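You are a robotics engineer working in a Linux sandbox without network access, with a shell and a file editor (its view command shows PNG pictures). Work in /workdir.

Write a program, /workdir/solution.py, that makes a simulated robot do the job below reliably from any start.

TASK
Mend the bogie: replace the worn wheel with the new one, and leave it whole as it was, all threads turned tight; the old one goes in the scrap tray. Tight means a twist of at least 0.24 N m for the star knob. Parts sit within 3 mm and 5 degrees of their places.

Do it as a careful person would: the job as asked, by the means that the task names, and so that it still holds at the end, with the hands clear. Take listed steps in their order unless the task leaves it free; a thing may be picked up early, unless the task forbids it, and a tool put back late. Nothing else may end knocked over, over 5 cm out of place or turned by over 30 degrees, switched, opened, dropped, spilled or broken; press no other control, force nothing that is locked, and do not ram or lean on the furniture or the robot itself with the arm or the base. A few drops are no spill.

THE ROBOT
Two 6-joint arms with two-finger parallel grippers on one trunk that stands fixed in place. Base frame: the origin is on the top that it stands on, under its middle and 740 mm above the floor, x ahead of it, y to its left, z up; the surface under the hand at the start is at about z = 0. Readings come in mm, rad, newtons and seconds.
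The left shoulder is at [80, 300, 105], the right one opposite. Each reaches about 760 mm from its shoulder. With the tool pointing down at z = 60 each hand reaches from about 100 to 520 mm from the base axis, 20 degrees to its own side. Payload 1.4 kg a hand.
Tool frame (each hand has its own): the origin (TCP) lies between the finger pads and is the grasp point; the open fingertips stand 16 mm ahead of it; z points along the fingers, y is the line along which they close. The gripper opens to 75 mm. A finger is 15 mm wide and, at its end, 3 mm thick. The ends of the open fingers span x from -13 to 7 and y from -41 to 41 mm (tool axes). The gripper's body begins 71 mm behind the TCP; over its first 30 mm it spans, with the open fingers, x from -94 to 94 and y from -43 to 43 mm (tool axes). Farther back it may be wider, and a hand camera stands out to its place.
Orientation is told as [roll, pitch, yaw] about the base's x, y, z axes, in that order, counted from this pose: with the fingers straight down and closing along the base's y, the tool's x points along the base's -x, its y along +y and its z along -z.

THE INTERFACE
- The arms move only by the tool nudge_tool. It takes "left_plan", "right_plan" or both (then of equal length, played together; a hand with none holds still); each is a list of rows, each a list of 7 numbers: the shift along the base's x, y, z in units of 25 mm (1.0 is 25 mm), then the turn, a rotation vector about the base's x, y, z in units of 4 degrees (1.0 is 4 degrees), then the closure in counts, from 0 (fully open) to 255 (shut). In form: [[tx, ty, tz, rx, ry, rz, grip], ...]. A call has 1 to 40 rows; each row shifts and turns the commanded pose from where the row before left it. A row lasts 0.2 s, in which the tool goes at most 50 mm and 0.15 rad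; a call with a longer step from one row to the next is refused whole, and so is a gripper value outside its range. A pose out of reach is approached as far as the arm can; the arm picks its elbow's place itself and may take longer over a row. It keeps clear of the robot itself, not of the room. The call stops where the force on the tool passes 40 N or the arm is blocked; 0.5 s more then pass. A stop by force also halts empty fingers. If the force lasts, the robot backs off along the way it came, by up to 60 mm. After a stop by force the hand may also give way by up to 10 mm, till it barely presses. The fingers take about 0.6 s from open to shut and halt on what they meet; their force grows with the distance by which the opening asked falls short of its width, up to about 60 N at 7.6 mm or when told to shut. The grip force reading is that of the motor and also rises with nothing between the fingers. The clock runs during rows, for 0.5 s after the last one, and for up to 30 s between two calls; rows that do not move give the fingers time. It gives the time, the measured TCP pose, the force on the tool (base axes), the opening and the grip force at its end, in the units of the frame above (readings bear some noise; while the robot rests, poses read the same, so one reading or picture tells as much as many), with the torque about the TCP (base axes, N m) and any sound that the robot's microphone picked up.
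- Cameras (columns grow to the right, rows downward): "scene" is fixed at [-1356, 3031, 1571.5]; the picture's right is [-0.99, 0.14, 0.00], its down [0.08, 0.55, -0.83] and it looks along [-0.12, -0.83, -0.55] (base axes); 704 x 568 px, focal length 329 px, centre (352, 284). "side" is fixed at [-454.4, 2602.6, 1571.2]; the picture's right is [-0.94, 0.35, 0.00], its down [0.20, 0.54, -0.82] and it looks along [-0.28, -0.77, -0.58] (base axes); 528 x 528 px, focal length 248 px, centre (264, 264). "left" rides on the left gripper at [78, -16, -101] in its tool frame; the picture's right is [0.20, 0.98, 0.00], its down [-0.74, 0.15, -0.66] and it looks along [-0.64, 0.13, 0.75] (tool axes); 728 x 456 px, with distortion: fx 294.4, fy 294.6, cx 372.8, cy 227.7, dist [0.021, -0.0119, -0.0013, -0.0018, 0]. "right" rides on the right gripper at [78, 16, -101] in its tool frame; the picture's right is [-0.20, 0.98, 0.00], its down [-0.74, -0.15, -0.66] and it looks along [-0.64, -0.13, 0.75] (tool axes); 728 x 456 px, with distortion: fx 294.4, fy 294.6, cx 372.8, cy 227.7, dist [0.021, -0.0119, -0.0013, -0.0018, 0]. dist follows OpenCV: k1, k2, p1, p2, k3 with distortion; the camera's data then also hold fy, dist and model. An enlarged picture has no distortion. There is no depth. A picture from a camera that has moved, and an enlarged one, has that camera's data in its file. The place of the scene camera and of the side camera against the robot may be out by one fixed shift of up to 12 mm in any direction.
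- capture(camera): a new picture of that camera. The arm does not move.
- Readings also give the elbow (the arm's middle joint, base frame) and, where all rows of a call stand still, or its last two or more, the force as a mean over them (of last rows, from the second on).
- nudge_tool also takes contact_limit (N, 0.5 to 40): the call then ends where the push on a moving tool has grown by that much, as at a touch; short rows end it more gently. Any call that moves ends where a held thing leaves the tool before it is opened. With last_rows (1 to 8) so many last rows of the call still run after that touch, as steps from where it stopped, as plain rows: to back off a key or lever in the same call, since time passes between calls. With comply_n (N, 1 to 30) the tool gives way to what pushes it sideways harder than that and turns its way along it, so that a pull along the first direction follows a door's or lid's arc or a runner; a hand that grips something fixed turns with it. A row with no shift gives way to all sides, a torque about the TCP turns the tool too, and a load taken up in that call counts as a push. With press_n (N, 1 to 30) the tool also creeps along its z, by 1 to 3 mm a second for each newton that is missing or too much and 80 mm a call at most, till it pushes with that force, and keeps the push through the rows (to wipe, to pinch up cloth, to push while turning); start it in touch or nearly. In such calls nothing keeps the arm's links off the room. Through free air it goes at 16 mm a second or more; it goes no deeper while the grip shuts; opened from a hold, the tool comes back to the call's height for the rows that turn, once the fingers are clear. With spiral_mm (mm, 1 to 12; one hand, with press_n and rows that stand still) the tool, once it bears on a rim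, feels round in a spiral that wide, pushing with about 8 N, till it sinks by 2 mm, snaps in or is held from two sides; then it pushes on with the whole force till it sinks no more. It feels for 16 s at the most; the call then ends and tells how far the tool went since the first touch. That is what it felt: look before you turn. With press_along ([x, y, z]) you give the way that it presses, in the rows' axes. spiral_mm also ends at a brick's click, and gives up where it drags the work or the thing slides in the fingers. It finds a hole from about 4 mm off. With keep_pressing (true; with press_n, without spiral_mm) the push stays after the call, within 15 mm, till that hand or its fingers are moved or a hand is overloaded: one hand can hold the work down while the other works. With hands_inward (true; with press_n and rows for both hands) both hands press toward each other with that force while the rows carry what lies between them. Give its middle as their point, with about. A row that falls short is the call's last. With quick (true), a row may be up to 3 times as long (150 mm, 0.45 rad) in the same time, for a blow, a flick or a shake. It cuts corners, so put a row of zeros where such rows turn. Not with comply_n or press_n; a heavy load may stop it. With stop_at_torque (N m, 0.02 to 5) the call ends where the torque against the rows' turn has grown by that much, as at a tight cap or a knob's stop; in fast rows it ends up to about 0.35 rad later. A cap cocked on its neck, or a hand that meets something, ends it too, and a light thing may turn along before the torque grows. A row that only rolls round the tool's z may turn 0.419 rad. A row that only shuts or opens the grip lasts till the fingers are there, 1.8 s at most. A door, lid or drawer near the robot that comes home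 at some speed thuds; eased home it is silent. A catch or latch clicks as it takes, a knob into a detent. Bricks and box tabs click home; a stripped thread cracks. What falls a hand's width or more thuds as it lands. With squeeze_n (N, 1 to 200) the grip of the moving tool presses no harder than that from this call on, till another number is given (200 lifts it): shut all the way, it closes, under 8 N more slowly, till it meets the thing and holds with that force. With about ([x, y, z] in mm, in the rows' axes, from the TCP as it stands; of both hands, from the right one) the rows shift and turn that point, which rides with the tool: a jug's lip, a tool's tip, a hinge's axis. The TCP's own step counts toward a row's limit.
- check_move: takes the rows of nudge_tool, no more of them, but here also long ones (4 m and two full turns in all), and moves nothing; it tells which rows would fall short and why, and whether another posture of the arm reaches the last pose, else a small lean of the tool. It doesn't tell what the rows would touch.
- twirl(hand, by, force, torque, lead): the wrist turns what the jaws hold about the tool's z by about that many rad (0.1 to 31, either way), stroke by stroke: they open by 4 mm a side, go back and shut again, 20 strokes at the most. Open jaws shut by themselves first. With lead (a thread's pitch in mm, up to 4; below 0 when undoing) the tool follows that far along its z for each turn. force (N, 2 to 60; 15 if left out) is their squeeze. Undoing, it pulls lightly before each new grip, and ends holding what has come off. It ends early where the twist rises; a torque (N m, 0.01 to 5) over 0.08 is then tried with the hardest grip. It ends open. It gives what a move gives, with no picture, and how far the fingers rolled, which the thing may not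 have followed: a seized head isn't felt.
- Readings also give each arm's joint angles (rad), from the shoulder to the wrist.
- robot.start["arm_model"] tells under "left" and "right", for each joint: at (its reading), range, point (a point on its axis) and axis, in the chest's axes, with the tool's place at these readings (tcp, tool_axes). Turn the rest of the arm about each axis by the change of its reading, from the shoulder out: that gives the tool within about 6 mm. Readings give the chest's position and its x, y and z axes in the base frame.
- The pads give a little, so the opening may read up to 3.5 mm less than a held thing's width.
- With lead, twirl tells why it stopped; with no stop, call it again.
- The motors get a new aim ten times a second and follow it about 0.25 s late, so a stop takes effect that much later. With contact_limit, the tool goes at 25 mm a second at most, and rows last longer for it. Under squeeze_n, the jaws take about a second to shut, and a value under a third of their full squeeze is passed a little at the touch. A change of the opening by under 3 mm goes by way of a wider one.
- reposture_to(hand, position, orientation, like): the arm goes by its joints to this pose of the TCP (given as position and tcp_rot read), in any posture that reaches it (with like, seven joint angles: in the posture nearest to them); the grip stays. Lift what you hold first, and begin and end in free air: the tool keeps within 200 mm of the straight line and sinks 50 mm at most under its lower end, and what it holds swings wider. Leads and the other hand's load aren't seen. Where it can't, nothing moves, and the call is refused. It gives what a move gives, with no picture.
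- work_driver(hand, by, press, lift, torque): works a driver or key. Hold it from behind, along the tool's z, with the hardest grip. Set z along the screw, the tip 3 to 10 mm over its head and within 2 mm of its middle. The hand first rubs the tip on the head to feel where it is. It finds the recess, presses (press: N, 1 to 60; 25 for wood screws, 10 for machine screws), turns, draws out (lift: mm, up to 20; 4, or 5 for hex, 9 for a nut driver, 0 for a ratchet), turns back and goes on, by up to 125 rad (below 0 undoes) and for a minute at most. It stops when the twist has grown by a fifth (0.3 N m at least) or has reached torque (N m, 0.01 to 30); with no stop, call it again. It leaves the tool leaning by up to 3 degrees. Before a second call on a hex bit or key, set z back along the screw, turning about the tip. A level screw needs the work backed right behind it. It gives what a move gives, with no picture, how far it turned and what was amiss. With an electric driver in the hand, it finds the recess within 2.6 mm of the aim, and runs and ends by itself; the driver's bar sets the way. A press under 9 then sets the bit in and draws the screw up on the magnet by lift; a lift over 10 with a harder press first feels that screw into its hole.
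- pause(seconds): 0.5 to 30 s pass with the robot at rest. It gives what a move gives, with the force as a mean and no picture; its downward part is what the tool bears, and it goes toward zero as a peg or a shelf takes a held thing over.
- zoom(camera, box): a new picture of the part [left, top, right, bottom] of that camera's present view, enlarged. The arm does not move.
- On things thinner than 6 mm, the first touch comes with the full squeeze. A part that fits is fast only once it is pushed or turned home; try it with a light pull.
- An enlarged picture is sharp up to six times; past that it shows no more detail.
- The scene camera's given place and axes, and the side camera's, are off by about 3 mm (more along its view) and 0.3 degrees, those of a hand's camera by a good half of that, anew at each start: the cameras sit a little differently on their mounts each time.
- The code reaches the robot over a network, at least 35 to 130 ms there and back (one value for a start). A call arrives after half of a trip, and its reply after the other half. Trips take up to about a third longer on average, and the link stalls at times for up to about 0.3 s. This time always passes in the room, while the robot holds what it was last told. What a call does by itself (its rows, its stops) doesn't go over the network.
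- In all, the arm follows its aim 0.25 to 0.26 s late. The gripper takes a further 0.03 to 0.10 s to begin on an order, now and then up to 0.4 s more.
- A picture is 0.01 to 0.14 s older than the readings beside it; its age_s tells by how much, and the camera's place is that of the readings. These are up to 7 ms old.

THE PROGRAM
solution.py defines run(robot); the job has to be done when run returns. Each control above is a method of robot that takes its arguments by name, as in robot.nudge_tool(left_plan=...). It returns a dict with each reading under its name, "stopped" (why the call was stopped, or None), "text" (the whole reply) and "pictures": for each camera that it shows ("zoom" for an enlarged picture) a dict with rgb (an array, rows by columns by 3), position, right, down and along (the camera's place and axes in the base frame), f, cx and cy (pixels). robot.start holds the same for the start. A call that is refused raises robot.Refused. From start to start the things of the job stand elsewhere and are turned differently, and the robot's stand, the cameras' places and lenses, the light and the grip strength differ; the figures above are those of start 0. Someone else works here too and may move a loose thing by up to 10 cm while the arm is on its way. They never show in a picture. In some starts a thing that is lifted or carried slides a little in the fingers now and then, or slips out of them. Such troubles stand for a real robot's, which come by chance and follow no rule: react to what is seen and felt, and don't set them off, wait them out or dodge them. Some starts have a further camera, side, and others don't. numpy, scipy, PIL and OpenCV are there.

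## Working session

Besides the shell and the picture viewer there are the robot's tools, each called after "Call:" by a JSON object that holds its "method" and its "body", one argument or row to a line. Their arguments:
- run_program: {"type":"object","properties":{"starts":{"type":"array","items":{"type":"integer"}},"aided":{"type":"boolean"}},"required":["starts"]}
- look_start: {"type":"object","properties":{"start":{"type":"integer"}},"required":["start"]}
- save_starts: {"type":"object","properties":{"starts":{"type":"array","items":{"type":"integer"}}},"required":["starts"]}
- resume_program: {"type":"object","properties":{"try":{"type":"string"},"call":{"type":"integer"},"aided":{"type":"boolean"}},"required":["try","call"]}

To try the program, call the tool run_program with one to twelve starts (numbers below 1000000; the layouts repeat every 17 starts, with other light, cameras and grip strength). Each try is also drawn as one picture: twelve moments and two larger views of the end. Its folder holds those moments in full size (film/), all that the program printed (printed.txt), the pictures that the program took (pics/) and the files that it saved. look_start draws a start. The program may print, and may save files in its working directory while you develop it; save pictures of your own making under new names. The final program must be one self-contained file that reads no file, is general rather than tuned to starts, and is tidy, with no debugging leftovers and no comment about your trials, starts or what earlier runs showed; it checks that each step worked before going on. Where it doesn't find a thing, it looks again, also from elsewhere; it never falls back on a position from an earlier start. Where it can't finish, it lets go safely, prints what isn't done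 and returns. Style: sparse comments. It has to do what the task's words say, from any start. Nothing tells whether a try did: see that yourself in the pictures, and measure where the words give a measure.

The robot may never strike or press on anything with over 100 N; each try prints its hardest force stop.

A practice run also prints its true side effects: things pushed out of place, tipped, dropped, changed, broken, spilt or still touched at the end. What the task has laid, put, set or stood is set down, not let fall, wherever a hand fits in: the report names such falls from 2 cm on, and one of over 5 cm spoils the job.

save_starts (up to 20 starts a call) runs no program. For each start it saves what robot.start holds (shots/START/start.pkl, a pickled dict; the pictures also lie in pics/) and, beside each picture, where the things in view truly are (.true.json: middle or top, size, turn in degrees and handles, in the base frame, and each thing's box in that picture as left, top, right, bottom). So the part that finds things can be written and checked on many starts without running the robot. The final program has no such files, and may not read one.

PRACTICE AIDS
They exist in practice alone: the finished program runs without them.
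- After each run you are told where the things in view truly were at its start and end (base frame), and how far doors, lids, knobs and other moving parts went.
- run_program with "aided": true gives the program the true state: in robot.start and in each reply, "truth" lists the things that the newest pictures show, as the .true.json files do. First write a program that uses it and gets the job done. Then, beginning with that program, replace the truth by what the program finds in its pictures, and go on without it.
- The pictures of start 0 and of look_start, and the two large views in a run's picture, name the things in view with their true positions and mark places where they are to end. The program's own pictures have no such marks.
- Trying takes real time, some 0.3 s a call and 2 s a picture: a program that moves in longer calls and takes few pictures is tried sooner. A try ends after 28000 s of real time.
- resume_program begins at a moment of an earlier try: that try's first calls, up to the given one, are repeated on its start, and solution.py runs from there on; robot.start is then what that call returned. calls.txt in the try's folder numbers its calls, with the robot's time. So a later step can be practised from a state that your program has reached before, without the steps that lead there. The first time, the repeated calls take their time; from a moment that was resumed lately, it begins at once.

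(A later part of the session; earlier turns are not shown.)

```bash
cd /workdir && cat src/c_shapes.py src/d_arm.py
```

```text
# ---------------------------------------------------------------- the things of the job
# Each has its origin under its middle. The bogie's x runs through the studs, its y toward the back wall.

STUD_X, STUD_TOP = 48.0, 76.5
WHEEL_SEAT, GUARD_SEAT, KNOB_SEAT = 25.0, 52.0, 62.0


def frame_shape():
    solids = [box(GREY, (-95.7, 95.7), (-22, 50), (0, 18), 1.5), box(GREY, (-96, 96), (44, 50), (10, 45.8), 1.5),
              box(YELLOW, (-60, 60), (-22.2, -21), (2.5, 15))]
    for s in (-1, 1):
        solids += [box(BLACK, sorted((s * 83.5, s * 125.2)), (4.6, 25.9), (18, 26.4), 1.5),
                   box(BLACK, sorted((s * 115, s * 125.2)), (4.6, 25.9), (0, 20), 1.5),
                   disc(GREY, 8.8, 26.8, 27.4, s * 104.4, 15.2),
                   disc(GREY, 6, 18, GUARD_SEAT, s * STUD_X), disc(GREY, 3.8, 50, STUD_TOP, s * STUD_X)]
    return solids


def wheel_shape(colour):
    return [disc(colour, 26, 2.3, 23.7), disc(GREY, 16.7, 0, 26), disc(BLACK, 14.2, 25.4, 26.05),
            disc(GREY, 9.5, 25.5, 26.1)]


def guard_shape():
    return [box(YELLOW, (-70, 70), (-13, 13), (0, 10)), box(YELLOW, (-15.9, 15.9), (-6.9, 6.9), (6, 26), 1.5),
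            disc(MAT, 4.6, 9.5, 10.05, -STUD_X), disc(MAT, 4.6, 9.5, 10.05, STUD_X)]


def knob_shape():
    radius = 15.58 - 1.25 * np.cos(np.arange(72) * np.pi / 6)
    low, high = circle(radius, 5.6, 72), circle(radius, 17, 72)
    return [Solid(BLACK, np.vstack([low, high]), [loop(low), loop(high)], 1.0), disc(BRASS, 8, 0, 5.6),
            disc(BLACK, 4.2, 0.5, -0.05)]


def tray_shape():
    whole, walls = (-65, 65), ((-65, -61.5), (61.5, 65))
    return ([box(RED, whole, whole, (0, 4), 1.5)] + [box(RED, wall, (-62, 62), (0, 35), 1.5) for wall in walls]
            + [box(RED, (-62, 62), wall, (0, 35), 1.5) for wall in walls])


def leaflet_shape():
    """The leaning board, with its origin in the middle of its lower edge."""
    return [Solid(GREY, [(x, y, z) for x in (-210, 210) for y, z in ((0, 0), (135, 265), (193, 0))])]


def robot_shape():
    """The trunk's post, and the feet of both arms on their plates."""
    solids = [disc(GREY, 55, 0, 250)]
    for y in (300, -300):
        solids += [disc(BLACK, 50, 0, 150, 60, y), box(BLACK, (30, 135), (y - 105, y + 105), (0, 2))]
    return solids


def hand_shape(width):
    """The fingers at this opening, and the gripper's body, in the tool frame."""
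    sections = [(15.7, 5.8, -6.1, 2.8), (-12.0, 6.35, -27.7, 7.4), (-50.0, 6.8, -60.0, 22.8), (-75.0, 8.0, -90.0, 36.0)]
    solids = [Solid(BLACK, box(BLACK, (-94, 12), (-70, 70), (-150, -58)).corners)]
    for s in (-1, 1):
        rings = [np.array([(front, 0, z), (front, s * thick, z), (back, s * 2.8, z), (back, 0, z)])
                 + (0, s * width / 2, 0) for z, front, back, thick in sections]
        for a, b, sides in zip(rings, rings[1:], ((0, 1, 3), (0, 1), ())):
            edges = [line(a[i], b[i], 0, 1.0) for i in sides]
            if a is rings[0]:
                edges += [line(a[i], a[i - 1], 0, 0.5) for i in (0, 1)]
            solids.append(Solid(BLACK, np.vstack([a, b]), edges))
    return solids


def likeness(view, body, others):
    """The share of the body that is in sight, and how well it and its surroundings have the right colours."""
    corners = view.project(body.corners())
    low, high = corners.min(0), corners.max(0)
    if np.any(high - low > 5 * view.size):
        return 0.0, 0.0, 0.0
    ticks = np.linspace(-0.1, 1.1, 36)
    pixels = low + (high - low) * np.dstack(np.meshgrid(ticks, ticks)).reshape(-1, 2)
    eye, rays = view.camera[:3, 3], view.rays(pixels)
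    (depth, colour, _, _), (depth_without, colour_without, _, _) = cast([body], eye, rays), cast(others, eye, rays)
    own, around = view.shows(pixels) & (depth < depth_without), view.shows(pixels) & (depth >= depth_without)
    if not own.any():
        return 0.0, 0.0, 0.0
    without = view.chance(pixels, colour_without)
    telling = view.chance(pixels, colour) * (1 - 0.5 * without)
    return own.sum() / np.isfinite(depth).sum(), telling[own].mean(), without[around].mean() if around.any() else 1.0


def patches(view, colour, hidden_by=()):
    """The pixels of each patch of a colour that no known body accounts for, largest first."""
    mask = (view.classes[colour] > 0.5).astype(np.uint8)
    for body in hidden_by:
        for solid in body.solids:
            corners = apply(body.pose, solid.corners)
            if solid.colour == colour and apply(inv(view.camera), corners)[:, 2].min() > 1:
                hull = cv2.convexHull(np.clip(view.project(corners), -2e4, 2e4).astype(np.int32))
                cv2.fillConvexPoly(mask, hull, 0)
                cv2.polylines(mask, [hull], True, 0, 5)
    mask = cv2.morphologyEx(mask, cv2.MORPH_OPEN, np.ones((3, 3), np.uint8))
    count, labels, stats, _ = cv2.connectedComponentsWithStats(mask)
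    order = sorted(range(1, count), key=lambda i: -stats[i, cv2.CC_STAT_AREA])
    return [np.argwhere(labels == i)[:, ::-1] for i in order[:14] if stats[i, cv2.CC_STAT_AREA] > 40]


def footprints(view, colour, height, lengths, hidden_by):
    """Middle and direction of each patch that, taken to lie at this height, has a length in the given range."""
    for pixels in patches(view, colour, hidden_by):
        points = view.at_height(pixels, height)[:, :2].astype(np.float32)
        middle, sides, angle = cv2.minAreaRect(points)
        if lengths[0] < max(sides) < lengths[1] and norm(middle - view.camera[:2, 3]) < 850:
            yield np.array(middle), np.radians(angle) + (np.pi / 2 if sides[1] > sides[0] else 0)


def best_fit(view, guesses, others, spread, reaches, likely=lambda place: 1.0):
    """The guess that fits the picture best once it is tracked, and its score."""
    best, best_score = None, 0.0
    for body in guesses:
        if likeness(view, body, others)[2] < 0.25:
            continue
        share = track(view, body, others, spread, reaches)
        seen, colours, around = likeness(view, body, others)
        score = share * colours * min(1.0, seen / 0.8) * min(1.0, around / 0.5) * likely(body.pose)
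        if score > best_score:
            best, best_score = body, score
    return best, best_score


def placed(solids, T):
    """The same solids, moved."""
    return [Solid(s.colour, apply(T, s.corners),
                  [np.c_[apply(T, s.edges[:, :3]), s.edges[:, 3:6] @ T[:3, :3].T, s.edges[:, 6]]], s.slack)
            for s in solids]


def bogie_shape(worn_side):
    solids = frame_shape() + placed(guard_shape(), flat(0, 0, GUARD_SEAT))
    for s in (-1, 1):
        solids += placed(wheel_shape(BROWN if s == worn_side else ORANGE)[:2], flat(s * STUD_X, 0, WHEEL_SEAT))
        solids += placed(knob_shape(), flat(s * STUD_X, 0, KNOB_SEAT))
    return solids


def worn_side(views, place):
    return max((-1, 1), key=lambda side: sum(likeness(view, Body(bogie_shape(side), place), [view.hand])[1]
                                             for view in views))


def find_bogie(view):
    """The whole bogie in a picture, and its score."""
    shape, spread = bogie_shape(0), doubt(40, 40, 30, 0.07, 0.07, 0.3)
    guesses = [Body(shape, flat(*middle, 0, yaw + flip))
               for middle, yaw in footprints(view, YELLOW, 62, (60, 230), [view.hand]) for flip in (0, np.pi)]
    body, _ = best_fit(view, guesses, [view.hand], spread, (30, 20, 12, 6))
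    guesses = [Body(bogie_shape(worn_side([view], body.pose)), body.pose)] if body else []
    return best_fit(view, guesses, [view.hand], spread, (12, 6, 4, 2.5))


def find_leaflet(views, bogie):
    """The pose behind the bogie at which the pictures best show white paper with mat round it, and its score."""
    rim = [((x, 4, 8), (x, -12, 0)) for x in range(-195, 196, 30)]
    rim += [((s * 201, z / 2, z), (s * 219, z / 2, z)) for s in (-1, 1) for z in (10, 25, 40, 55)]
    grid = product(range(-260, 261, 10), range(70, 350, 8), np.linspace(-0.6, 0.6, 31))
    x, y, yaw = np.array(list(grid)).T
    axes, origins = bogie[:3, :3] @ rot(UP * yaw[:, None]), apply(bogie, np.c_[x, y, 0 * x])
    scores = np.mean([np.max([view.share(origins + axes @ inside, GREY) * view.share(origins + axes @ outside, MAT)
                              for view in views], axis=0) for inside, outside in rim], axis=0)
    good = scores >= 0.95 * scores.max()
    return bogie @ flat(x[good].mean(), y[good].mean(), 0, yaw[good].mean()), scores.max()


def joined(bodies, origin):
    return Body([s for body in bodies for s in placed(body.solids, inv(origin) @ body.pose)], origin)


@lru_cache
def hand_points(width):
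    """Points all over the fingers, the gripper's body and the camera."""
    points = [(x, y, z) for x, z in [(x, -71) for x in range(-94, 12, 15)] + [(40, -90), (70, -90), (96, -84), (112, -102)]
              for y in range(-42, 43, 14)]
    for z in (*np.arange(15.7, -25, -4), -37, -50, -64):
        back, thick = np.interp(z, (-64, -12, 15.7), (-94, -31, -6.5)), np.interp(z, (-50, -12, 15.7), (24, 8, 2.8))
        points += [(x, s * (width / 2 + t), z)
                   for x in np.linspace(back, 6.5, 2 + int(-back / 12)) for s in (-1, 1) for t in (0, thick)]
    return np.array(points)


def clearance(points, bodies):
    """How near the points come to the bodies."""
    gaps = [np.inf]
    for body in bodies:
        local = apply(inv(body.pose), points)
        gaps += [(local @ s.planes[:, :3].T + s.planes[:, 3]).max(1).min() for s in body.solids]
    return min(gaps)


# ---------------------------------------------------------------- the arms

JOINTS = [0, 1, 3, 4, 5, 6]
MARGINS = np.array([[0.04, 0.04, 0.5, 0.04, 0.04, 0.14], [-0.04, -0.04, -0.04, -0.07, -0.04, -0.14]])
# How far each joint trails its aim by friction and sags by weight, in rad; the second at a lever of 300 mm.
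LAG, SAG = np.array([[6.5, 20.5, 18, 17.5, 12, 14.5], [0, 2, 4, 0, 0, 0]]) / 1000
CAMERA_MOUNTS = {"left": pose((77.7, -16.0, -100.4), rot((-0.5996, -0.4882, 1.3041))),
                 "right": pose((77.7, 16.0, -100.4), rot((-0.5151, -0.6325, 1.6901)))}
WIDE_OPEN = 75.0
PADS, WRIST = np.array([[-2.0, 0.0, 10.0], [0.0, 0.0, -130.0]])


def row(step, closure):
    return np.r_[step[:3] / 25, np.degrees(step[3:]) / 4].round(5).tolist() + [closure]


class Arm:
    """One arm. It takes and gives true poses: its readings, corrected by what its camera has seen."""

    def __init__(self, robot, side):
        self.robot, self.side = robot, side
        model = {key: np.array(value) for key, value in robot.start["arm_model"][side].items()}
        chest = pose(robot.start["chest position"], np.array(robot.start["chest axes"]).T)
        self.rest, self.limits = model["at"][JOINTS], model["range"][JOINTS].T + MARGINS
        self.points = apply(chest, model["point"][JOINTS])
        self.axes = unit(model["axis"][JOINTS] @ chest[:3, :3].T)
        self.home = chest @ pose(model["tcp"], rot(unrot(model["tool_axes"].T)))
        self.mount, self.opening = CAMERA_MOUNTS[side], WIDE_OPEN
        self.calibrated, self.held, self.hold = False, None, np.eye(4)
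        # A Kalman filter's state: the joints' offsets, their backlash, and the shift of the shoulder.
        self.flaws = np.zeros(15)
        self.doubt = doubt(0.05, 0.02, 0.02, 0.05, 0.03, 0.05, *[0.003] * 6, 20, 20, 8)
        self.residue, self.heading = np.zeros(6), np.zeros(6)
        self.note(robot.start)
        self.aim, self.moves_since_stop = self.q.copy(), np.full(6, np.inf)

    def forward(self, q):
        """The tool's pose at these joint angles, and its Jacobian."""
        T, axes, points = np.eye(4), np.zeros((6, 3)), np.zeros((6, 3))
        for i, R in enumerate(rot(self.axes * (q - self.rest)[:, None])):
            axes[i], points[i] = T[:3, :3] @ self.axes[i], apply(T, self.points[i])
            T = T @ pose(self.points[i] - R @ self.points[i], R)
        T = T @ self.home
        return T, np.vstack([np.cross(axes, T[:3, 3] - points).T, axes.T])

    def truly(self, q):
        T, J = self.forward(q + self.flaws[:6] + self.flaws[6:12] * self.heading)
        return shifted(T, self.flaws[12:] + self.residue[:3], self.residue[3:]), J

    @property
    def tool(self):
        return self.truly(self.q)[0]

    def uncertainty(self):
        """How the flaws move the tool, and the covariance of its pose."""
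        J = self.truly(self.q)[1]
        H = np.hstack([J, J * self.heading, np.eye(6, 3)])
        return H, H @ self.doubt @ H.T + doubt(0.9, 0.9, 0.9, 0.005, 0.005, 0.005)

    def correct(self, tool, covariance):
        """Learns from the pose at which a picture shows the tool to be."""
        self.residue = np.zeros(6)
        H, expected = self.uncertainty()
        gain = self.doubt @ H.T @ np.linalg.inv(expected)
        self.flaws = self.flaws + gain @ between(self.tool, tool)
        self.doubt = self.doubt - gain @ (expected - covariance) @ gain.T + doubt(*[3e-4] * 6, *[0] * 6, *[0.1] * 3)
        self.residue = between(self.tool, tool)

    def solve(self, target, q, model=None, lever=200):
        """Joint angles for a pose, and how far they fall short of it, with a rad counted as lever mm."""
        weights = np.array([1, 1, 1, lever, lever, lever])
        for _ in range(20):
            T, J = (model or self.truly)(q)
            miss, J = between(T, target) * weights, J * weights[:, None]
            if norm(miss) < 0.05:
                break
            if not model:
                J = J * np.where(J.T @ miss > 0, q < self.limits[1], q > self.limits[0])
            step = np.linalg.solve(J.T @ J + 25 * np.eye(6), J.T @ miss)
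            q = q + step * 0.5 / max(np.abs(step).max(), 0.5)
            q = q if model else np.clip(q, *self.limits)
        return q, norm(miss)

    @property
    def base(self):
        """The pose of the robot's base frame."""
        R = rot(self.axes[0] * self.flaws[0])
        return pose(self.flaws[12:] + self.points[0] - R @ self.points[0], R)

    @property
    def shoulder(self):
        return apply(self.base, self.points[0])[:2]

    def bearing(self, point):
        x, y = np.asarray(point)[:2] - self.shoulder
        return np.arctan2(y, x)

    def reach(self, point):
        return norm(np.asarray(point)[..., :2] - self.shoulder)

    def outward(self, bearing, reach, z, spin=0.0):
        return fingers_down(self.shoulder + reach * np.array([np.cos(bearing), np.sin(bearing)]), z, bearing + spin)

    def leaned(self, target, angle):
        """The pose with the fingers tipped away from the shoulder, about their pads."""
        bearing = self.bearing(target[:3, 3])
        R = rot(angle * np.array([np.sin(bearing), -np.cos(bearing), 0])) @ target[:3, :3]
        return pose(apply(target, PADS) - R @ PADS, R)

    def posture(self, target, lean=0.0):
        """Joint angles that reach a pose, leaning no more than the reach demands, or None."""
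        bearing = self.bearing(target[:3, 3])
        seed = self.rest.copy()
        seed[[0, 5]] = self.axes[0, 2] * bearing, np.clip(wrap(yaw_of(target) - bearing), -1.9, 1.9)
        best, low, high = None, 0.0, lean
        for attempt in range(9):
            angle = (low, high)[attempt] if attempt < 2 else (low + high) / 2
            q, miss = self.solve(self.leaned(target, angle), seed)
            if miss < 0.3:
                best, high, seed = q, angle, q
            else:
                low = angle
            if high - low < 0.004:
                break
        return best

    def note(self, reply):
        def read(name):
            return np.array(reply[f"{self.side}_{name}"], float)

        reading = pose(read("position"), Rotation.from_euler("xyz", read("tcp_rot")).as_matrix() @ FINGERS_DOWN)
        self.q = self.solve(reading, read("joint angles")[JOINTS], self.forward)[0]
        self.width, self.force, self.torque = float(read("width")), read("ft_force"), read("ft_torque")

    def send(self, aims, opening=None, **options):
        """Plays joint aims as rows, with a new opening from the second on. Tells whether all of them ran."""
        rows, last = [], self.forward(self.aim)[0]
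        for q in aims:
            T = self.forward(q)[0]
            step, last = between(last, T), T
            parts = int(max(norm(step[:3]) / 48, norm(step[3:]) / (0.44 if options.get("quick") else 0.145))) + 1
            rows += [row(step / parts, round(255 * (1 - self.opening / WIDE_OPEN)))] * parts
            self.opening = self.opening if opening is None else opening
        self.aim = aims[-1].copy()
        for first in range(0, len(rows), 40):
            reply = self.robot.nudge_tool(**{f"{self.side}_plan": rows[first:first + 40]}, **options)
            self.note(reply)
            if reply["stopped"] or "out of reach" in reply["text"] or "would meet" in reply["text"]:
                self.aim, self.moves_since_stop = self.q.copy(), np.zeros(6)
                return False
        return True

    def ahead(self, q, lead):
        """The aim at which the joints come to rest at q, after moving in these directions."""
        lever = self.reach(apply(self.truly(q)[0], WRIST)) - 20
        return q + (lead * LAG - SAG) * (1, lever / 300, 1, 1, 1, 1)

    def follow(self, path, opening=None, touching=False, **options):
        """Sets the fingers, then goes through joint angles. The arm is slackened before the fingers open."""
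        aims = [] if opening is None else [self.ahead(self.q, 0) if opening else self.aim] * 2
        lead, heading, before = np.zeros(6), self.heading, self.q
        for last, q in zip([before] + path, path):
            lead = np.clip(lead + (q - last) / 0.002, -1, 1)
            heading = np.where(np.abs(lead) > 0.9, lead, heading)
            goal = q + self.flaws[6:12] * (self.heading - heading)
            aims.append(self.ahead(goal, lead))
        done = self.send(aims, opening, **options)
        play = np.clip(self.heading + (self.q - before) / np.maximum(-self.flaws[6:12], 0.001), -1, 1)
        self.heading = heading if len(path) > 1 else play
        if self.held:
            self.held.pose = self.tool @ self.hold
        if done and not touching:
            self.learn(np.abs(lead) > 0.9, np.abs(self.q - before), self.q - goal)
        return done

    def learn(self, driven, moved, miss):
        """The commanded pose isn't read, and jumps at a stop: it is averaged from where the last moves ended."""
        telling = driven & (moved > 0.01) | (np.abs(miss) > 0.025) & (self.moves_since_stop < 3)
        stuck = driven & ~telling & (moved < 0.5 * np.abs(miss))
        self.moves_since_stop += telling
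        self.aim += telling * miss / np.clip(self.moves_since_stop, 1, 5) + stuck * np.clip(miss / 2, -0.003, 0.003)

    def route(self, targets, stride=35.0, swing=0.13):
        """Joint angles through poses, straight but for skirting the shoulder, in steps of stride mm or swing rad."""
        path = [self.q]
        for target in targets:
            start, goal = path[-1], self.posture(target, lean=0.4)
            if goal is None:
                goal, miss = self.solve(target, start, lever=40)
                if miss > 30:
                    raise Failed("a place is out of the arm's reach")
            here, there = (self.truly(q)[0][:3, 3] for q in (start, goal))
            nearest = min(self.reach(here), self.reach(there), 200)
            count = int(max(norm(there - here) / stride, np.abs(goal - start).max() / swing)) + 1
            for share in np.arange(1, count) / count:
                q, point = start + share * (goal - start), here + share * (there - here)
                point[:2] = self.shoulder + max(self.reach(point), nearest) * unit(point[:2] - self.shoulder)
                straight, miss = self.solve(pose(point, self.truly(q)[0][:3, :3]), q)
                path.append(straight if miss < 10 else q)
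            path.append(goal)
        return path[1:-1] + [0.25 * path[-2] + 0.75 * path[-1], path[-1]]

    def clears_robot(self, *targets):
        """Whether the way through these poses, and a margin round its end, keeps the arm off the robot itself."""
        forearm = np.linspace(self.shoulder, apply(targets[-1], WRIST)[:2], 20)
        if norm(forearm - self.base[:2, 3]).min() < 100:
            return False
        poses = [self.forward(q)[0] for q in [self.aim] + self.route(targets, 80, 0.8)[-36:]]
        poses += [shifted(poses[-1], rot(UP * angle) @ (8, 0, -4)) for angle in np.arange(4) * np.pi / 2]
        rows = [row(between(a, b), 0) for a, b in zip(poses, poses[1:])]
        return "would meet" not in self.robot.check_move(**{f"{self.side}_plan": rows})["text"]

    def move(self, *targets, stride=35.0, **options):
        return self.follow(self.route(targets, stride, 0.36 if options.get("quick") else 0.13), **options)

    def by_wrist(self, point, x, y, yaw):
        """The change of the wrist's joints, which stick least, that shifts a point of the tool and turns about it."""
        tool, J = self.truly(self.q)
        J = J[:, 3:]
        J[:3] += np.cross(J[3:].T, tool[:3, :3] @ point).T
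        return np.r_[0, 0, 0, np.linalg.solve(J[[0, 1, 5]], (x, y, yaw))]

    def dipped(self, point, by):
        """Joint angles that lower a point of the tool by the shoulder alone, so that no other joint slips."""
        tool, J = self.truly(self.q)
        rate = J[2, 1] + np.cross(J[3:, 1], tool[:3, :3] @ point)[2]
        return self.q - np.eye(6)[1] * by / rate

    def settle(self, target):
        """Works off what friction has left of the way, and tells whether the pads are there."""
        target = self.truly(self.route([target])[-1])[0]
        for _ in range(4):
            miss, turn = apply(target, PADS) - apply(self.tool, PADS), between(self.tool, target)[3:]
            if abs(miss[2]) > 3.5 or norm(miss[:2]) > 4 or norm(turn * (1, 1, 0.2)) > 0.035:
                self.move(target)
            elif norm(miss[:2]) > 2.5 or abs(turn[2]) > 0.04:
                self.follow([self.q + self.by_wrist(PADS, *miss[:2], turn[2])])
            else:
                return True
        return False

    def picture(self, box=None):
        if box is None:
            view = View(self.robot.capture(camera=self.side)["pictures"][self.side])
        else:
            view = View(self.robot.zoom(camera=self.side, box=box)["pictures"]["zoom"])
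        return self.locate(view)

    def locate(self, view):
        view.camera, view.hand = self.tool @ self.mount, Body(hand_shape(self.width), self.tool)
        return view
```

```bash
cd /workdir && sed -n 1,400p src/e_job.py
```

```text
# ---------------------------------------------------------------- the job

NEAR_FINGERS, FINGERTIPS = [130, 0, 610, 300], [250, 130, 490, 280]
PITCH, THREAD, MOST_TURN, MOST_TRIES = 1.25, 7.5, 20 * np.pi, 9
TIGHT = 0.6  # N m as read, which leaves room for the wrist's friction over the 0.24 N m asked

# A grip is the pads' x and z on the part, the axis that they close along, and the width there.
# The first one is for working with the part, the others are for picking it up after a fall.
WHEEL_GRIPS = [(0, 16, 0, 52), (0, 13, 2, 26)]
KNOB_GRIPS = [(0, 12, 0, 34), (0, 7, 0, 34), (0, 8.5, 2, 17)]
GUARD_GRIPS = ([(0, 21, 0, 32), (0, 21, 1, 14), (0, 7, 1, 26), (0, 13, 2, 26)]
               + [(x, 5, axis, width) for x in (-32, 32, -58, 58) for axis, width in ((1, 26), (2, 10))])


class Part(Body):
    """A loose thing."""

    def __init__(self, name, solids, seat=None, grips=((0, 0, 0, 0),), two_faced=False):
        super().__init__(solids, seat)
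        self.name, self.seat, self.grips, self.two_faced = name, seat, grips, two_faced
        _, self.grip, _, self.width = grips[0]
        self.points = np.vstack([s.edges[::4, :3] for s in solids] + [s.corners.mean(0) * (1, 1, 0) for s in solids])
        self.size = np.ptp(self.points, axis=0)
        self.round = self.size[0] < 2 * self.size[1]
        self.lobe_turns = (0, 0.35, -0.35) if solids[0].colour == BLACK else (0,)
        self.fallen, self.missed, self.lean, self.free_thread = False, [], 0.0, 0.0

    @property
    def middle(self):
        return apply(self.pose, UP * self.size / 2)

    def foot(self, place):
        return apply(place, self.points)[:, 2].min()

    @property
    def ground(self):
        """The table's height, as told by the part if it lies there."""
        foot = self.foot(self.pose)
        return foot if foot < 8 else 0.0

    def across(self, tool):
        """The width between the pads, with the tool at this pose."""
        local = inv(self.pose) @ tool
        return min((norm(apply(local, PADS) - (x, 0, z)) - 100 * abs(local[axis, 1]), width)
                   for x, z, axis, width in self.grips)[1]

    def on_stud(self):
        return (self.seat is not None and norm(self.xy - self.seat[:2, 3]) < 4
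                and self.pose[2, 3] < STUD_TOP - 2 and tilt_of(self.pose) < 0.2)

    def over_seat(self):
        return self.pose[2, 3] - self.seat[2, 3]

    def screw_by(self, angle):
        rise = angle * PITCH / (2 * np.pi)
        self.pose = self.pose @ flat(0, 0, np.clip(rise, -self.over_seat(), THREAD - self.over_seat()), angle)
        self.free_thread += rise

    def resting(self, xy, axes):
        """The pose on the table, turned like this, with the middle over a point."""
        return pose((*(xy[:2] - axes[:2, 2] * self.size[2] / 2), -(self.points @ axes[2]).min()), axes)

    def attitudes(self, yaw):
        """The ways in which it may lie."""
        tips = [rot(UP * turn) for turn in self.lobe_turns]
        if self.fallen and self.round:
            tips += [FINGERS_DOWN @ tip for tip in tips]
            tips += [rot(rot(UP * k * np.pi / 3) @ (tilt, 0, 0)) for k in range(6) for tilt in (0.6, np.pi / 2)]
        elif self.fallen:
            tips = [rot((0, pitch, 0)) @ rot((k * np.pi / 2, 0, 0)) for k in range(4) for pitch in (0, 0.3, -0.3)]
        return rot(UP * yaw) @ tips

    def above(self, tool, gap):
        """The tool's pose, raised till the fingertips are this far over the part."""
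        return raised(tool, self.corners()[:, 2].max() + gap - apply(tool, UP * 16)[2])


class Job:
    def __init__(self, robot):
        self.arms = [Arm(robot, "left"), Arm(robot, "right")]
        self.fixed, self.parts, self.leaflets = [], [], []
        self.trunk = Body(robot_shape(), np.eye(4))
        self.cells = np.mgrid[-100:800:10, -700:700:10, 0:1].reshape(3, -1).T.astype(float)
        self.bare = np.zeros(len(self.cells), bool)

    def things(self, but=None):
        return self.fixed + [part for part in self.parts if part is not but and part.pose is not None]

    # ------------------------------------------------------------ seeing

    def look(self, arm, box=None):
        """Takes a picture, and corrects the arm by where the bogie's frame is in it."""
        arm.residue = np.zeros(6)
        view, origin = arm.picture(box), pose(arm.tool[:3, 3])
        bogie, others = joined(self.fixed, origin), self.things()[len(self.fixed):]
        reaches = (12, 6, 4, 2.5) if arm.calibrated else (30, 20, 12, 6, 3)
        if track(view, bogie, others + [view.hand], arm.uncertainty()[1], reaches) > 0.5:
            arm.correct(origin @ inv(bogie.pose) @ arm.tool, bogie.spread)
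            arm.locate(view).anchored = True
        if arm.held:
            arm.held.pose = arm.tool @ arm.hold
        if arm.calibrated or view.anchored:
            pixels, bodies = view.project(self.cells), self.things() + [view.hand, self.trunk] + self.leaflets
            seen = view.shows(pixels)
            seen[seen] = cast(bodies, view.camera[:3, 3], view.rays(pixels[seen]))[3] < 0
            self.bare[seen] = view.chance(pixels[seen], MAT) > 0.5
        return view

    def confirm(self, arm, part, spread, box=NEAR_FINGERS):
        """Moves a part to where a new picture shows it, if that is near where it is thought to be."""
        view = self.look(arm, box)
        turns = (0,) if arm.held else part.lobe_turns
        body, score = best_fit(view, [Body(part.solids, part.pose @ flat(0, 0, 0, turn)) for turn in turns],
                               self.things(part) + [view.hand], spread, (24, 12, 6, 4, 2.5))
        edge_on = abs(unit(view.camera[:3, 3] - part.pose[:3, 3]) @ part.pose[:3, 2]) < 0.55
        if score < (0.18 if edge_on else 0.35):
            return False
        part.pose = body.pose
        return True

    def landed(self, part, place, way):
        """Where a part comes to rest on the table or on another thing, coming along a way from above."""
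        points, things = apply(place, part.points), self.things(part)
        shifts = [way * (z - points[:, 2].min()) / way[2] for z in range(80, -1, -4)]
        free = [clearance(points + shift, things) > -2 for shift in shifts[1:]]
        return shifted(place, shifts[(free + [False]).index(False)])

    def guesses(self, view, part, near, others):
        """Poses for a part: where it was, on its stud, and on each patch of its colour in a picture."""
        places, last_yaw = [], 0.0
        if part.pose is not None and part.seat is not None:
            last_yaw = yaw_of(part.pose)
            places = [part.pose, flat(*part.seat[:3, 3] + UP * THREAD * (part in self.knobs), last_yaw)]
        height, lengths = 0.6 * part.size[2], (0.5 * part.size[0], 2.4 * part.size[0])
        for middle, yaw in footprints(view, part.solids[0].colour, height, lengths, others):
            if near is None or norm(middle - near[:2]) < 60 + near[2]:
                for axes in part.attitudes(last_yaw + wrap(yaw - last_yaw, np.pi)):
                    place = part.resting(middle, axes)
                    higher = self.landed(part, place, np.r_[middle, height] - view.camera[:3, 3])
                    places += [place, higher] if higher[2, 3] > place[2, 3] + 6 else [place]
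        return places

    def find(self, view, part, near=None):
        """Looks for a part all over a picture, or near a point in it: lying flat, and failing that, tipped up."""
        def likely(place):
            leaning = -5 < clearance(apply(place, part.points), self.things(part)) < 6
            steady = abs(wrap(tilt_of(place), np.pi / 2)) < (0.2 if part.round else 0.45)
            gap = min(part.foot(place), 0 if leaning else np.inf)
            return (1 if tilt_of(place) < 0.2 else 0.9 if steady else 0.8 if leaning else 0.4) / (1 + (gap / 25) ** 2)

        others, best, best_score = self.things(part) + [view.hand, self.trunk] + self.leaflets, None, 0.4
        places = self.guesses(view, part, near, others)
        for tipped, spread in enumerate((doubt(20, 20, 6, 0.02, 0.02, 0.4), doubt(12, 12, 12, 0.2, 0.2, 0.3))):
            guesses = [Body(part.solids, place) for place in places if (abs(place[2, 2]) < 0.99) == tipped]
            body, score = best_fit(view, guesses, others, spread, (20, 12, 6, 4, 2.5), likely)
            if body and part in self.knobs:
                guesses = [Body(part.solids, body.pose @ flat(0, 0, 0, turn)) for turn in part.lobe_turns]
                body, score = best_fit(view, guesses, others, spread, (5, 4, 2.5), likely)
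            if score > best_score:
                best, best_score = body, score
        if best:
            sight = best.pose[:3, 3] - view.camera[:3, 3]
            part.pose = shifted(best.pose, sight / sight[2] * max(0, -part.foot(best.pose)))
            if part.two_faced and part.pose[2, 2] < 0:
                part.pose = part.pose @ pose(UP * part.size, FINGERS_DOWN)
        return best is not None

    def examine(self, arm, part):
        """Tells whether a look from close by shows how a fallen part lies."""
        bearing = arm.bearing(part.middle)
        for spin in (0, 1.2, -1.2):
            target = part.above(arm.outward(bearing, np.clip(arm.reach(part.middle) + 25, 150, 450), 0, spin), 50)
            target = raised(target, self.headroom(arm, target, 0))
            if self.passable(arm, target):
                self.travel(arm, target)
                if self.find(self.look(arm), part, part.middle):
                    part.fallen = False
                    return True
        return False

    def lookouts(self, arm):
        """Poses near the shoulder from which the hand's camera sees the table."""
        bearings = np.array([-0.2, -1.0, -1.6, 0.6]) * np.sign(arm.shoulder[1])
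        return ([arm.leaned(arm.outward(b, 194, 230), 0.4) for b in bearings]
                + [arm.outward(b, 160, 150) for b in bearings[[3, 0, 1, 2]]])

    def over_bogie(self, arm):
        middle = self.fixed[0].xy
        reach = min(arm.reach(middle) - 10, 340)
        return [arm.outward(arm.bearing(middle) - 0.12 * spin, reach, 130, spin) for spin in (0, 1.2, -1.2)]

    def retire(self, arm):
        rest = arm.outward(0.5 * np.sign(arm.shoulder[1]), 170, 145)
        if arm.calibrated and norm(between(arm.tool, rest)[:3]) > 25:
            self.travel(arm, rest)

    def make_room(self, arm):
        for other in self.arms:
            if other is not arm:
                self.retire(other)

    def ready(self, arm):
        """Gets the other arm out of the way, and calibrates this one if it is new to the work."""
        self.make_room(arm)
        if not arm.calibrated:
            self.unfold(arm)
            self.calibrate(arm)

    def calibrate(self, arm):
        """Learns an arm's flaws from three close views of the bogie, and gives these."""
        views = []
        for target in self.over_bogie(arm):
            self.travel(arm, target)
            views.append(self.look(arm))
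        arm.calibrated = True
        if not any(view.anchored for view in views):
            raise Failed(f"the {arm.side} hand doesn't see the bogie")
        return views

    def unfold(self, arm):
        """Draws the hand in from its start, and learns from the fingertips how its camera sits."""
        arm.move(arm.outward(0, 180, 155))
        for bearing in (0.6, -1.2, 0):
            arm.move(arm.outward(bearing * np.sign(arm.shoulder[1]), 170, 155))
            view = arm.picture(FINGERTIPS)
            if track(view, view.hand, [], doubt(1.6, 1.6, 1.6, 0.003, 0.003, 0.003), (24, 16, 8, 4, 2.5)) > 0.55:
                arm.mount = inv(view.hand.pose) @ view.camera
                return

    def find_bogie(self):
        arm = self.arm
        self.unfold(arm)
        for target in self.lookouts(arm):
            arm.move(target)
            view = arm.picture()
            body, score = find_bogie(view)
            if score > 0.45:
                break
        else:
            raise Lost("the bogie isn't to be found")
        # The readings err mostly by a turn about the TCP, so the bogie is levelled about that point.
        level = shifted(arm.tool, (0, 0, 0), np.cross(body.pose[:3, 2], UP)) @ inv(arm.tool) @ body.pose
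        B = flat(*level[:2, 3], 0, yaw_of(level))
        arm.correct(B @ inv(body.pose) @ arm.tool, doubt(4, 4, 4, 0.015, 0.015, 0.015))
        self.fixed = [Body(body.solids, B)]
        views = [arm.locate(view)] + self.calibrate(arm)
        side, (place, score) = worn_side(views[1:], B), find_leaflet(views, B)
        self.leaflets = [Body(leaflet_shape(), place)] * bool(score > 0.45)
        self.fixed = [Body(frame_shape(), B), Body(wheel_shape(ORANGE), B @ flat(-side * STUD_X, 0, WHEEL_SEAT))]
        axle = B @ flat(side * STUD_X, 0, WHEEL_SEAT)
        self.worn = Part("worn wheel", wheel_shape(BROWN), axle, WHEEL_GRIPS, two_faced=True)
        self.new = Part("new wheel", wheel_shape(ORANGE), axle, WHEEL_GRIPS, two_faced=True)
        self.guard = Part("guard", guard_shape(), B @ flat(0, 0, GUARD_SEAT), GUARD_GRIPS)
        self.knobs = [Part(name, knob_shape(), B @ flat(s * STUD_X, 0, KNOB_SEAT), KNOB_GRIPS)
                      for name, s in (("right knob", 1), ("left knob", -1))]
        self.tray = Part("scrap tray", tray_shape())
        self.new.pose = None
        self.parts = [self.worn, self.new, self.guard, self.tray] + self.knobs
        # The leaflet stands behind the bogie, so an arm that would come from there stays at rest.
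        self.arms = [one for one in self.arms if one is arm or apply(inv(B), np.r_[one.shoulder, 0])[1] < 200]
        self.trunk.pose = arm.base

    def search(self, *parts):
        """Looks for parts from where the hand is, then from all round, with each hand, and at last lying anyhow."""
        missing = list(parts)
        for arm in self.arms + [self.arm]:
            self.ready(arm)
            for target in [None] + self.over_bogie(arm)[:1] + self.lookouts(arm) + self.over_bogie(arm)[1:]:
                if target is not None:
                    self.travel(arm, target)
                view = self.look(arm)
                missing = [part for part in missing
                           if not self.find(view, part) or part.fallen and not self.examine(arm, part)]
                if not missing:
                    return self.ready(self.arm)
            for part in missing:
                part.fallen = part is not self.tray
        raise Lost(f"the {missing[0].name} isn't to be found")

    def check_hold(self, arm):
        if abs(arm.width - arm.held.across(arm.tool)) > 6:
            part, arm.held = arm.held, None
            part.pose, part.fallen = self.landed(part, part.pose, -UP), True
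            raise Failed(f"the {part.name} isn't in the fingers")

    def inspect_hold(self, arm):
        """Measures how the part lies in the fingers, and tells whether it is seen there."""
        self.check_hold(arm)
        seen = self.confirm(arm, arm.held, doubt(4, 4, 4, 0.08, 0.08, 0.2))
        arm.hold = inv(arm.tool) @ arm.held.pose
        return seen

    # ------------------------------------------------------------ moving things

    def headroom(self, arm, tool, floor):
        """How much higher than at this pose the hand and its load pass over all things."""
        points, things, rise = apply(tool, hand_points(arm.width)), self.things(arm.held), 0
        if arm.held:
            points = np.vstack([points, apply(tool @ arm.hold, arm.held.points)])
        while points[:, 2].min() + rise < floor or clearance(points + UP * rise, things) < (11 if arm.held else 17):
            rise += 3
        return rise

    def way(self, arm, target):
        """Poses that lead to a target over all things between. A load stays as low as it can."""
        poses = [arm.tool] + [arm.truly(q)[0] for q in arm.route([target], 20, 0.3)]
        floor = (39 if arm.held else 105) * (norm(between(arm.tool, target) * (1, 1, 0, 0, 0, 80)) > 40)
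        heights, rises = np.array([(T[2, 3], self.headroom(arm, T, floor)) for T in poses]).T
        needed = maximum_filter1d((heights + rises) * (rises > 0), 3)
        needed = np.minimum(np.maximum.accumulate(needed), np.maximum.accumulate(needed[::-1])[::-1])
        poses = list(map(raised, poses, np.maximum(needed - heights, 0)))
        gaps = [clearance(apply(T, hand_points(WIDE_OPEN)), self.leaflets) for T in poses + [target]]
        if min(gaps) < min(8, gaps[0] - 3):
            raise Failed("the leaflet is in the way")
        return poses[:1] + poses + poses[-1:] + [target]

    def passable(self, arm, target, *further):
        try:
            return arm.clears_robot(*self.way(arm, target), *further)
        except Failed:
            return False

    def travel(self, arm, target):
        arrived = arm.move(*self.way(arm, target), quick=arm.held is None)
        if arm.held:
            self.check_hold(arm)
        if not arrived:
            raise Failed("the arm was stopped on its way")

    def easiest(self, arm, choices, part):
        """Of (cost, pose) choices for the tool, the cheapest that is in reach and keeps the hand and the arm clear."""
        things, rated = self.things(part) + [self.trunk] + self.leaflets, []
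        lowest = -4 if arm.held else part.ground + 2
        for cost, target in choices:
            points = apply(target, hand_points(part.across(arm.tool if arm.held else target) + 14))
            gap = clearance(points, things) if points[:, 2].min() > lowest else 0
            if gap > 0:
                rated.append((cost + 8 * max(0, 14 - gap), target))
        for _, target in sorted(rated, key=lambda choice: choice[0]):
            if arm.posture(target, lean=0.04) is not None and self.passable(arm, raised(target, 25), target):
                return target
        raise Failed(f"the {arm.side} hand can't get to where the {part.name} is or has to go")

    def grasp(self, arm, part, least_lean=0.0):
        """The best pose from which an arm can take a part: as square to it as the table and its neighbours allow."""
        upright, bearing, choices = tilt_of(part.pose) < 0.15, arm.bearing(part.middle), []
        axes = rot(UP * yaw_of(part.pose)) if upright else part.pose[:3, :3]
        if part.round:
            level = rot(UP * bearing)[:, 1] if abs(axes[2, 2]) > 0.99 else unit(np.cross(UP, axes[:, 2]))
            axes = np.c_[level, np.cross(axes[:, 2], level), axes[:, 2]]
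        tilts = [(slant, 0) for slant in np.arange(-8, 9) / 10] + [(0, least_lean + k / 10) for k in range(4 * upright)]
        for rank, (aside, height, axis, width) in enumerate(part.grips):
            hand = hand_points(width + 14)
            for turn, (slant, lean) in product(np.arange(0, 20, 1 if part.round else 10) * np.pi / 10, tilts):
                y = rot(axes[:, axis - 1] * turn) @ axes[:, axis]
                if abs(y[2]) > 0.6:
                    continue
                z = unit(y * y[2] - UP)
                R = np.c_[np.cross(y, z), y, z] @ rot((0, slant, 0))
                T = arm.leaned(pose(apply(part.pose, (aside, 0, height)) - R @ PADS, R), lean)
                T = raised(T, np.clip(part.ground + 3 - apply(T, hand)[:, 2].min(), 0, 8))
                if R[2, 2] < -0.65 and clearance(apply(T, hand), [part]) > 1:
                    skew = np.arccos(np.clip(-T[:3, 2] @ axes[:, 2], -1, 1))
                    cost = 400 * (rank > 0) + 300 * abs(skew - least_lean) + 100 * abs(y[2]) + 100 * (lean < least_lean)
                    cost += abs(wrap(yaw_of(T) - bearing)) * (10 + 200 * lean) + 6 * abs(aside)
                    cost += 150 * sum(norm(between(T, missed)[3:]) < 0.35 for missed in part.missed)
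                    if axis:
                        cost += 900 * abs(T[:3, 2] @ axes[:, 0])
                    elif not part.round:
                        # From the side that lets it go back the same way round.
                        cost += 80 * abs(wrap(yaw_of(part.seat) + turn - np.pi / 2 - self.arm.bearing(part.seat[:3, 3])))
                    choices.append((cost, T))
        return self.easiest(arm, choices, part)

    def lean_for(self, arm, part, place):
        """How far the fingers must lean to bring a part to a place."""
        for lean in np.arange(0, 1, 0.1):
            spins = (0, 1.6) if lean == 0 else (0,)
            poses = [fingers_down(place[:2], place[2] + part.grip + PADS[2], arm.bearing(place) + spin) for spin in spins]
            if any(arm.posture(arm.leaned(T, lean)) is not None for T in poses):
                return lean
        raise Failed(f"the place for the {part.name} is out of reach")

    def approach(self, part):
        """Brings the better placed hand just over a part. Gives that hand, unless the part has been moved."""
        before = part.pose
        arms = [arm for arm in self.arms if arm is self.arm or arm.reach(part.xy) < 430 and not part.on_stud()]
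        if self.arm.reach(part.xy) > max(400, self.arms[-1].reach(part.xy)) and not part.on_stud():
            arms = self.arms[::-1]
        for arm in arms:
            try:
                self.make_room(arm)
                grasp = self.grasp(arm, part)
                break
            except Failed:
                if arm is arms[-1]:
                    raise
        self.ready(arm)
```

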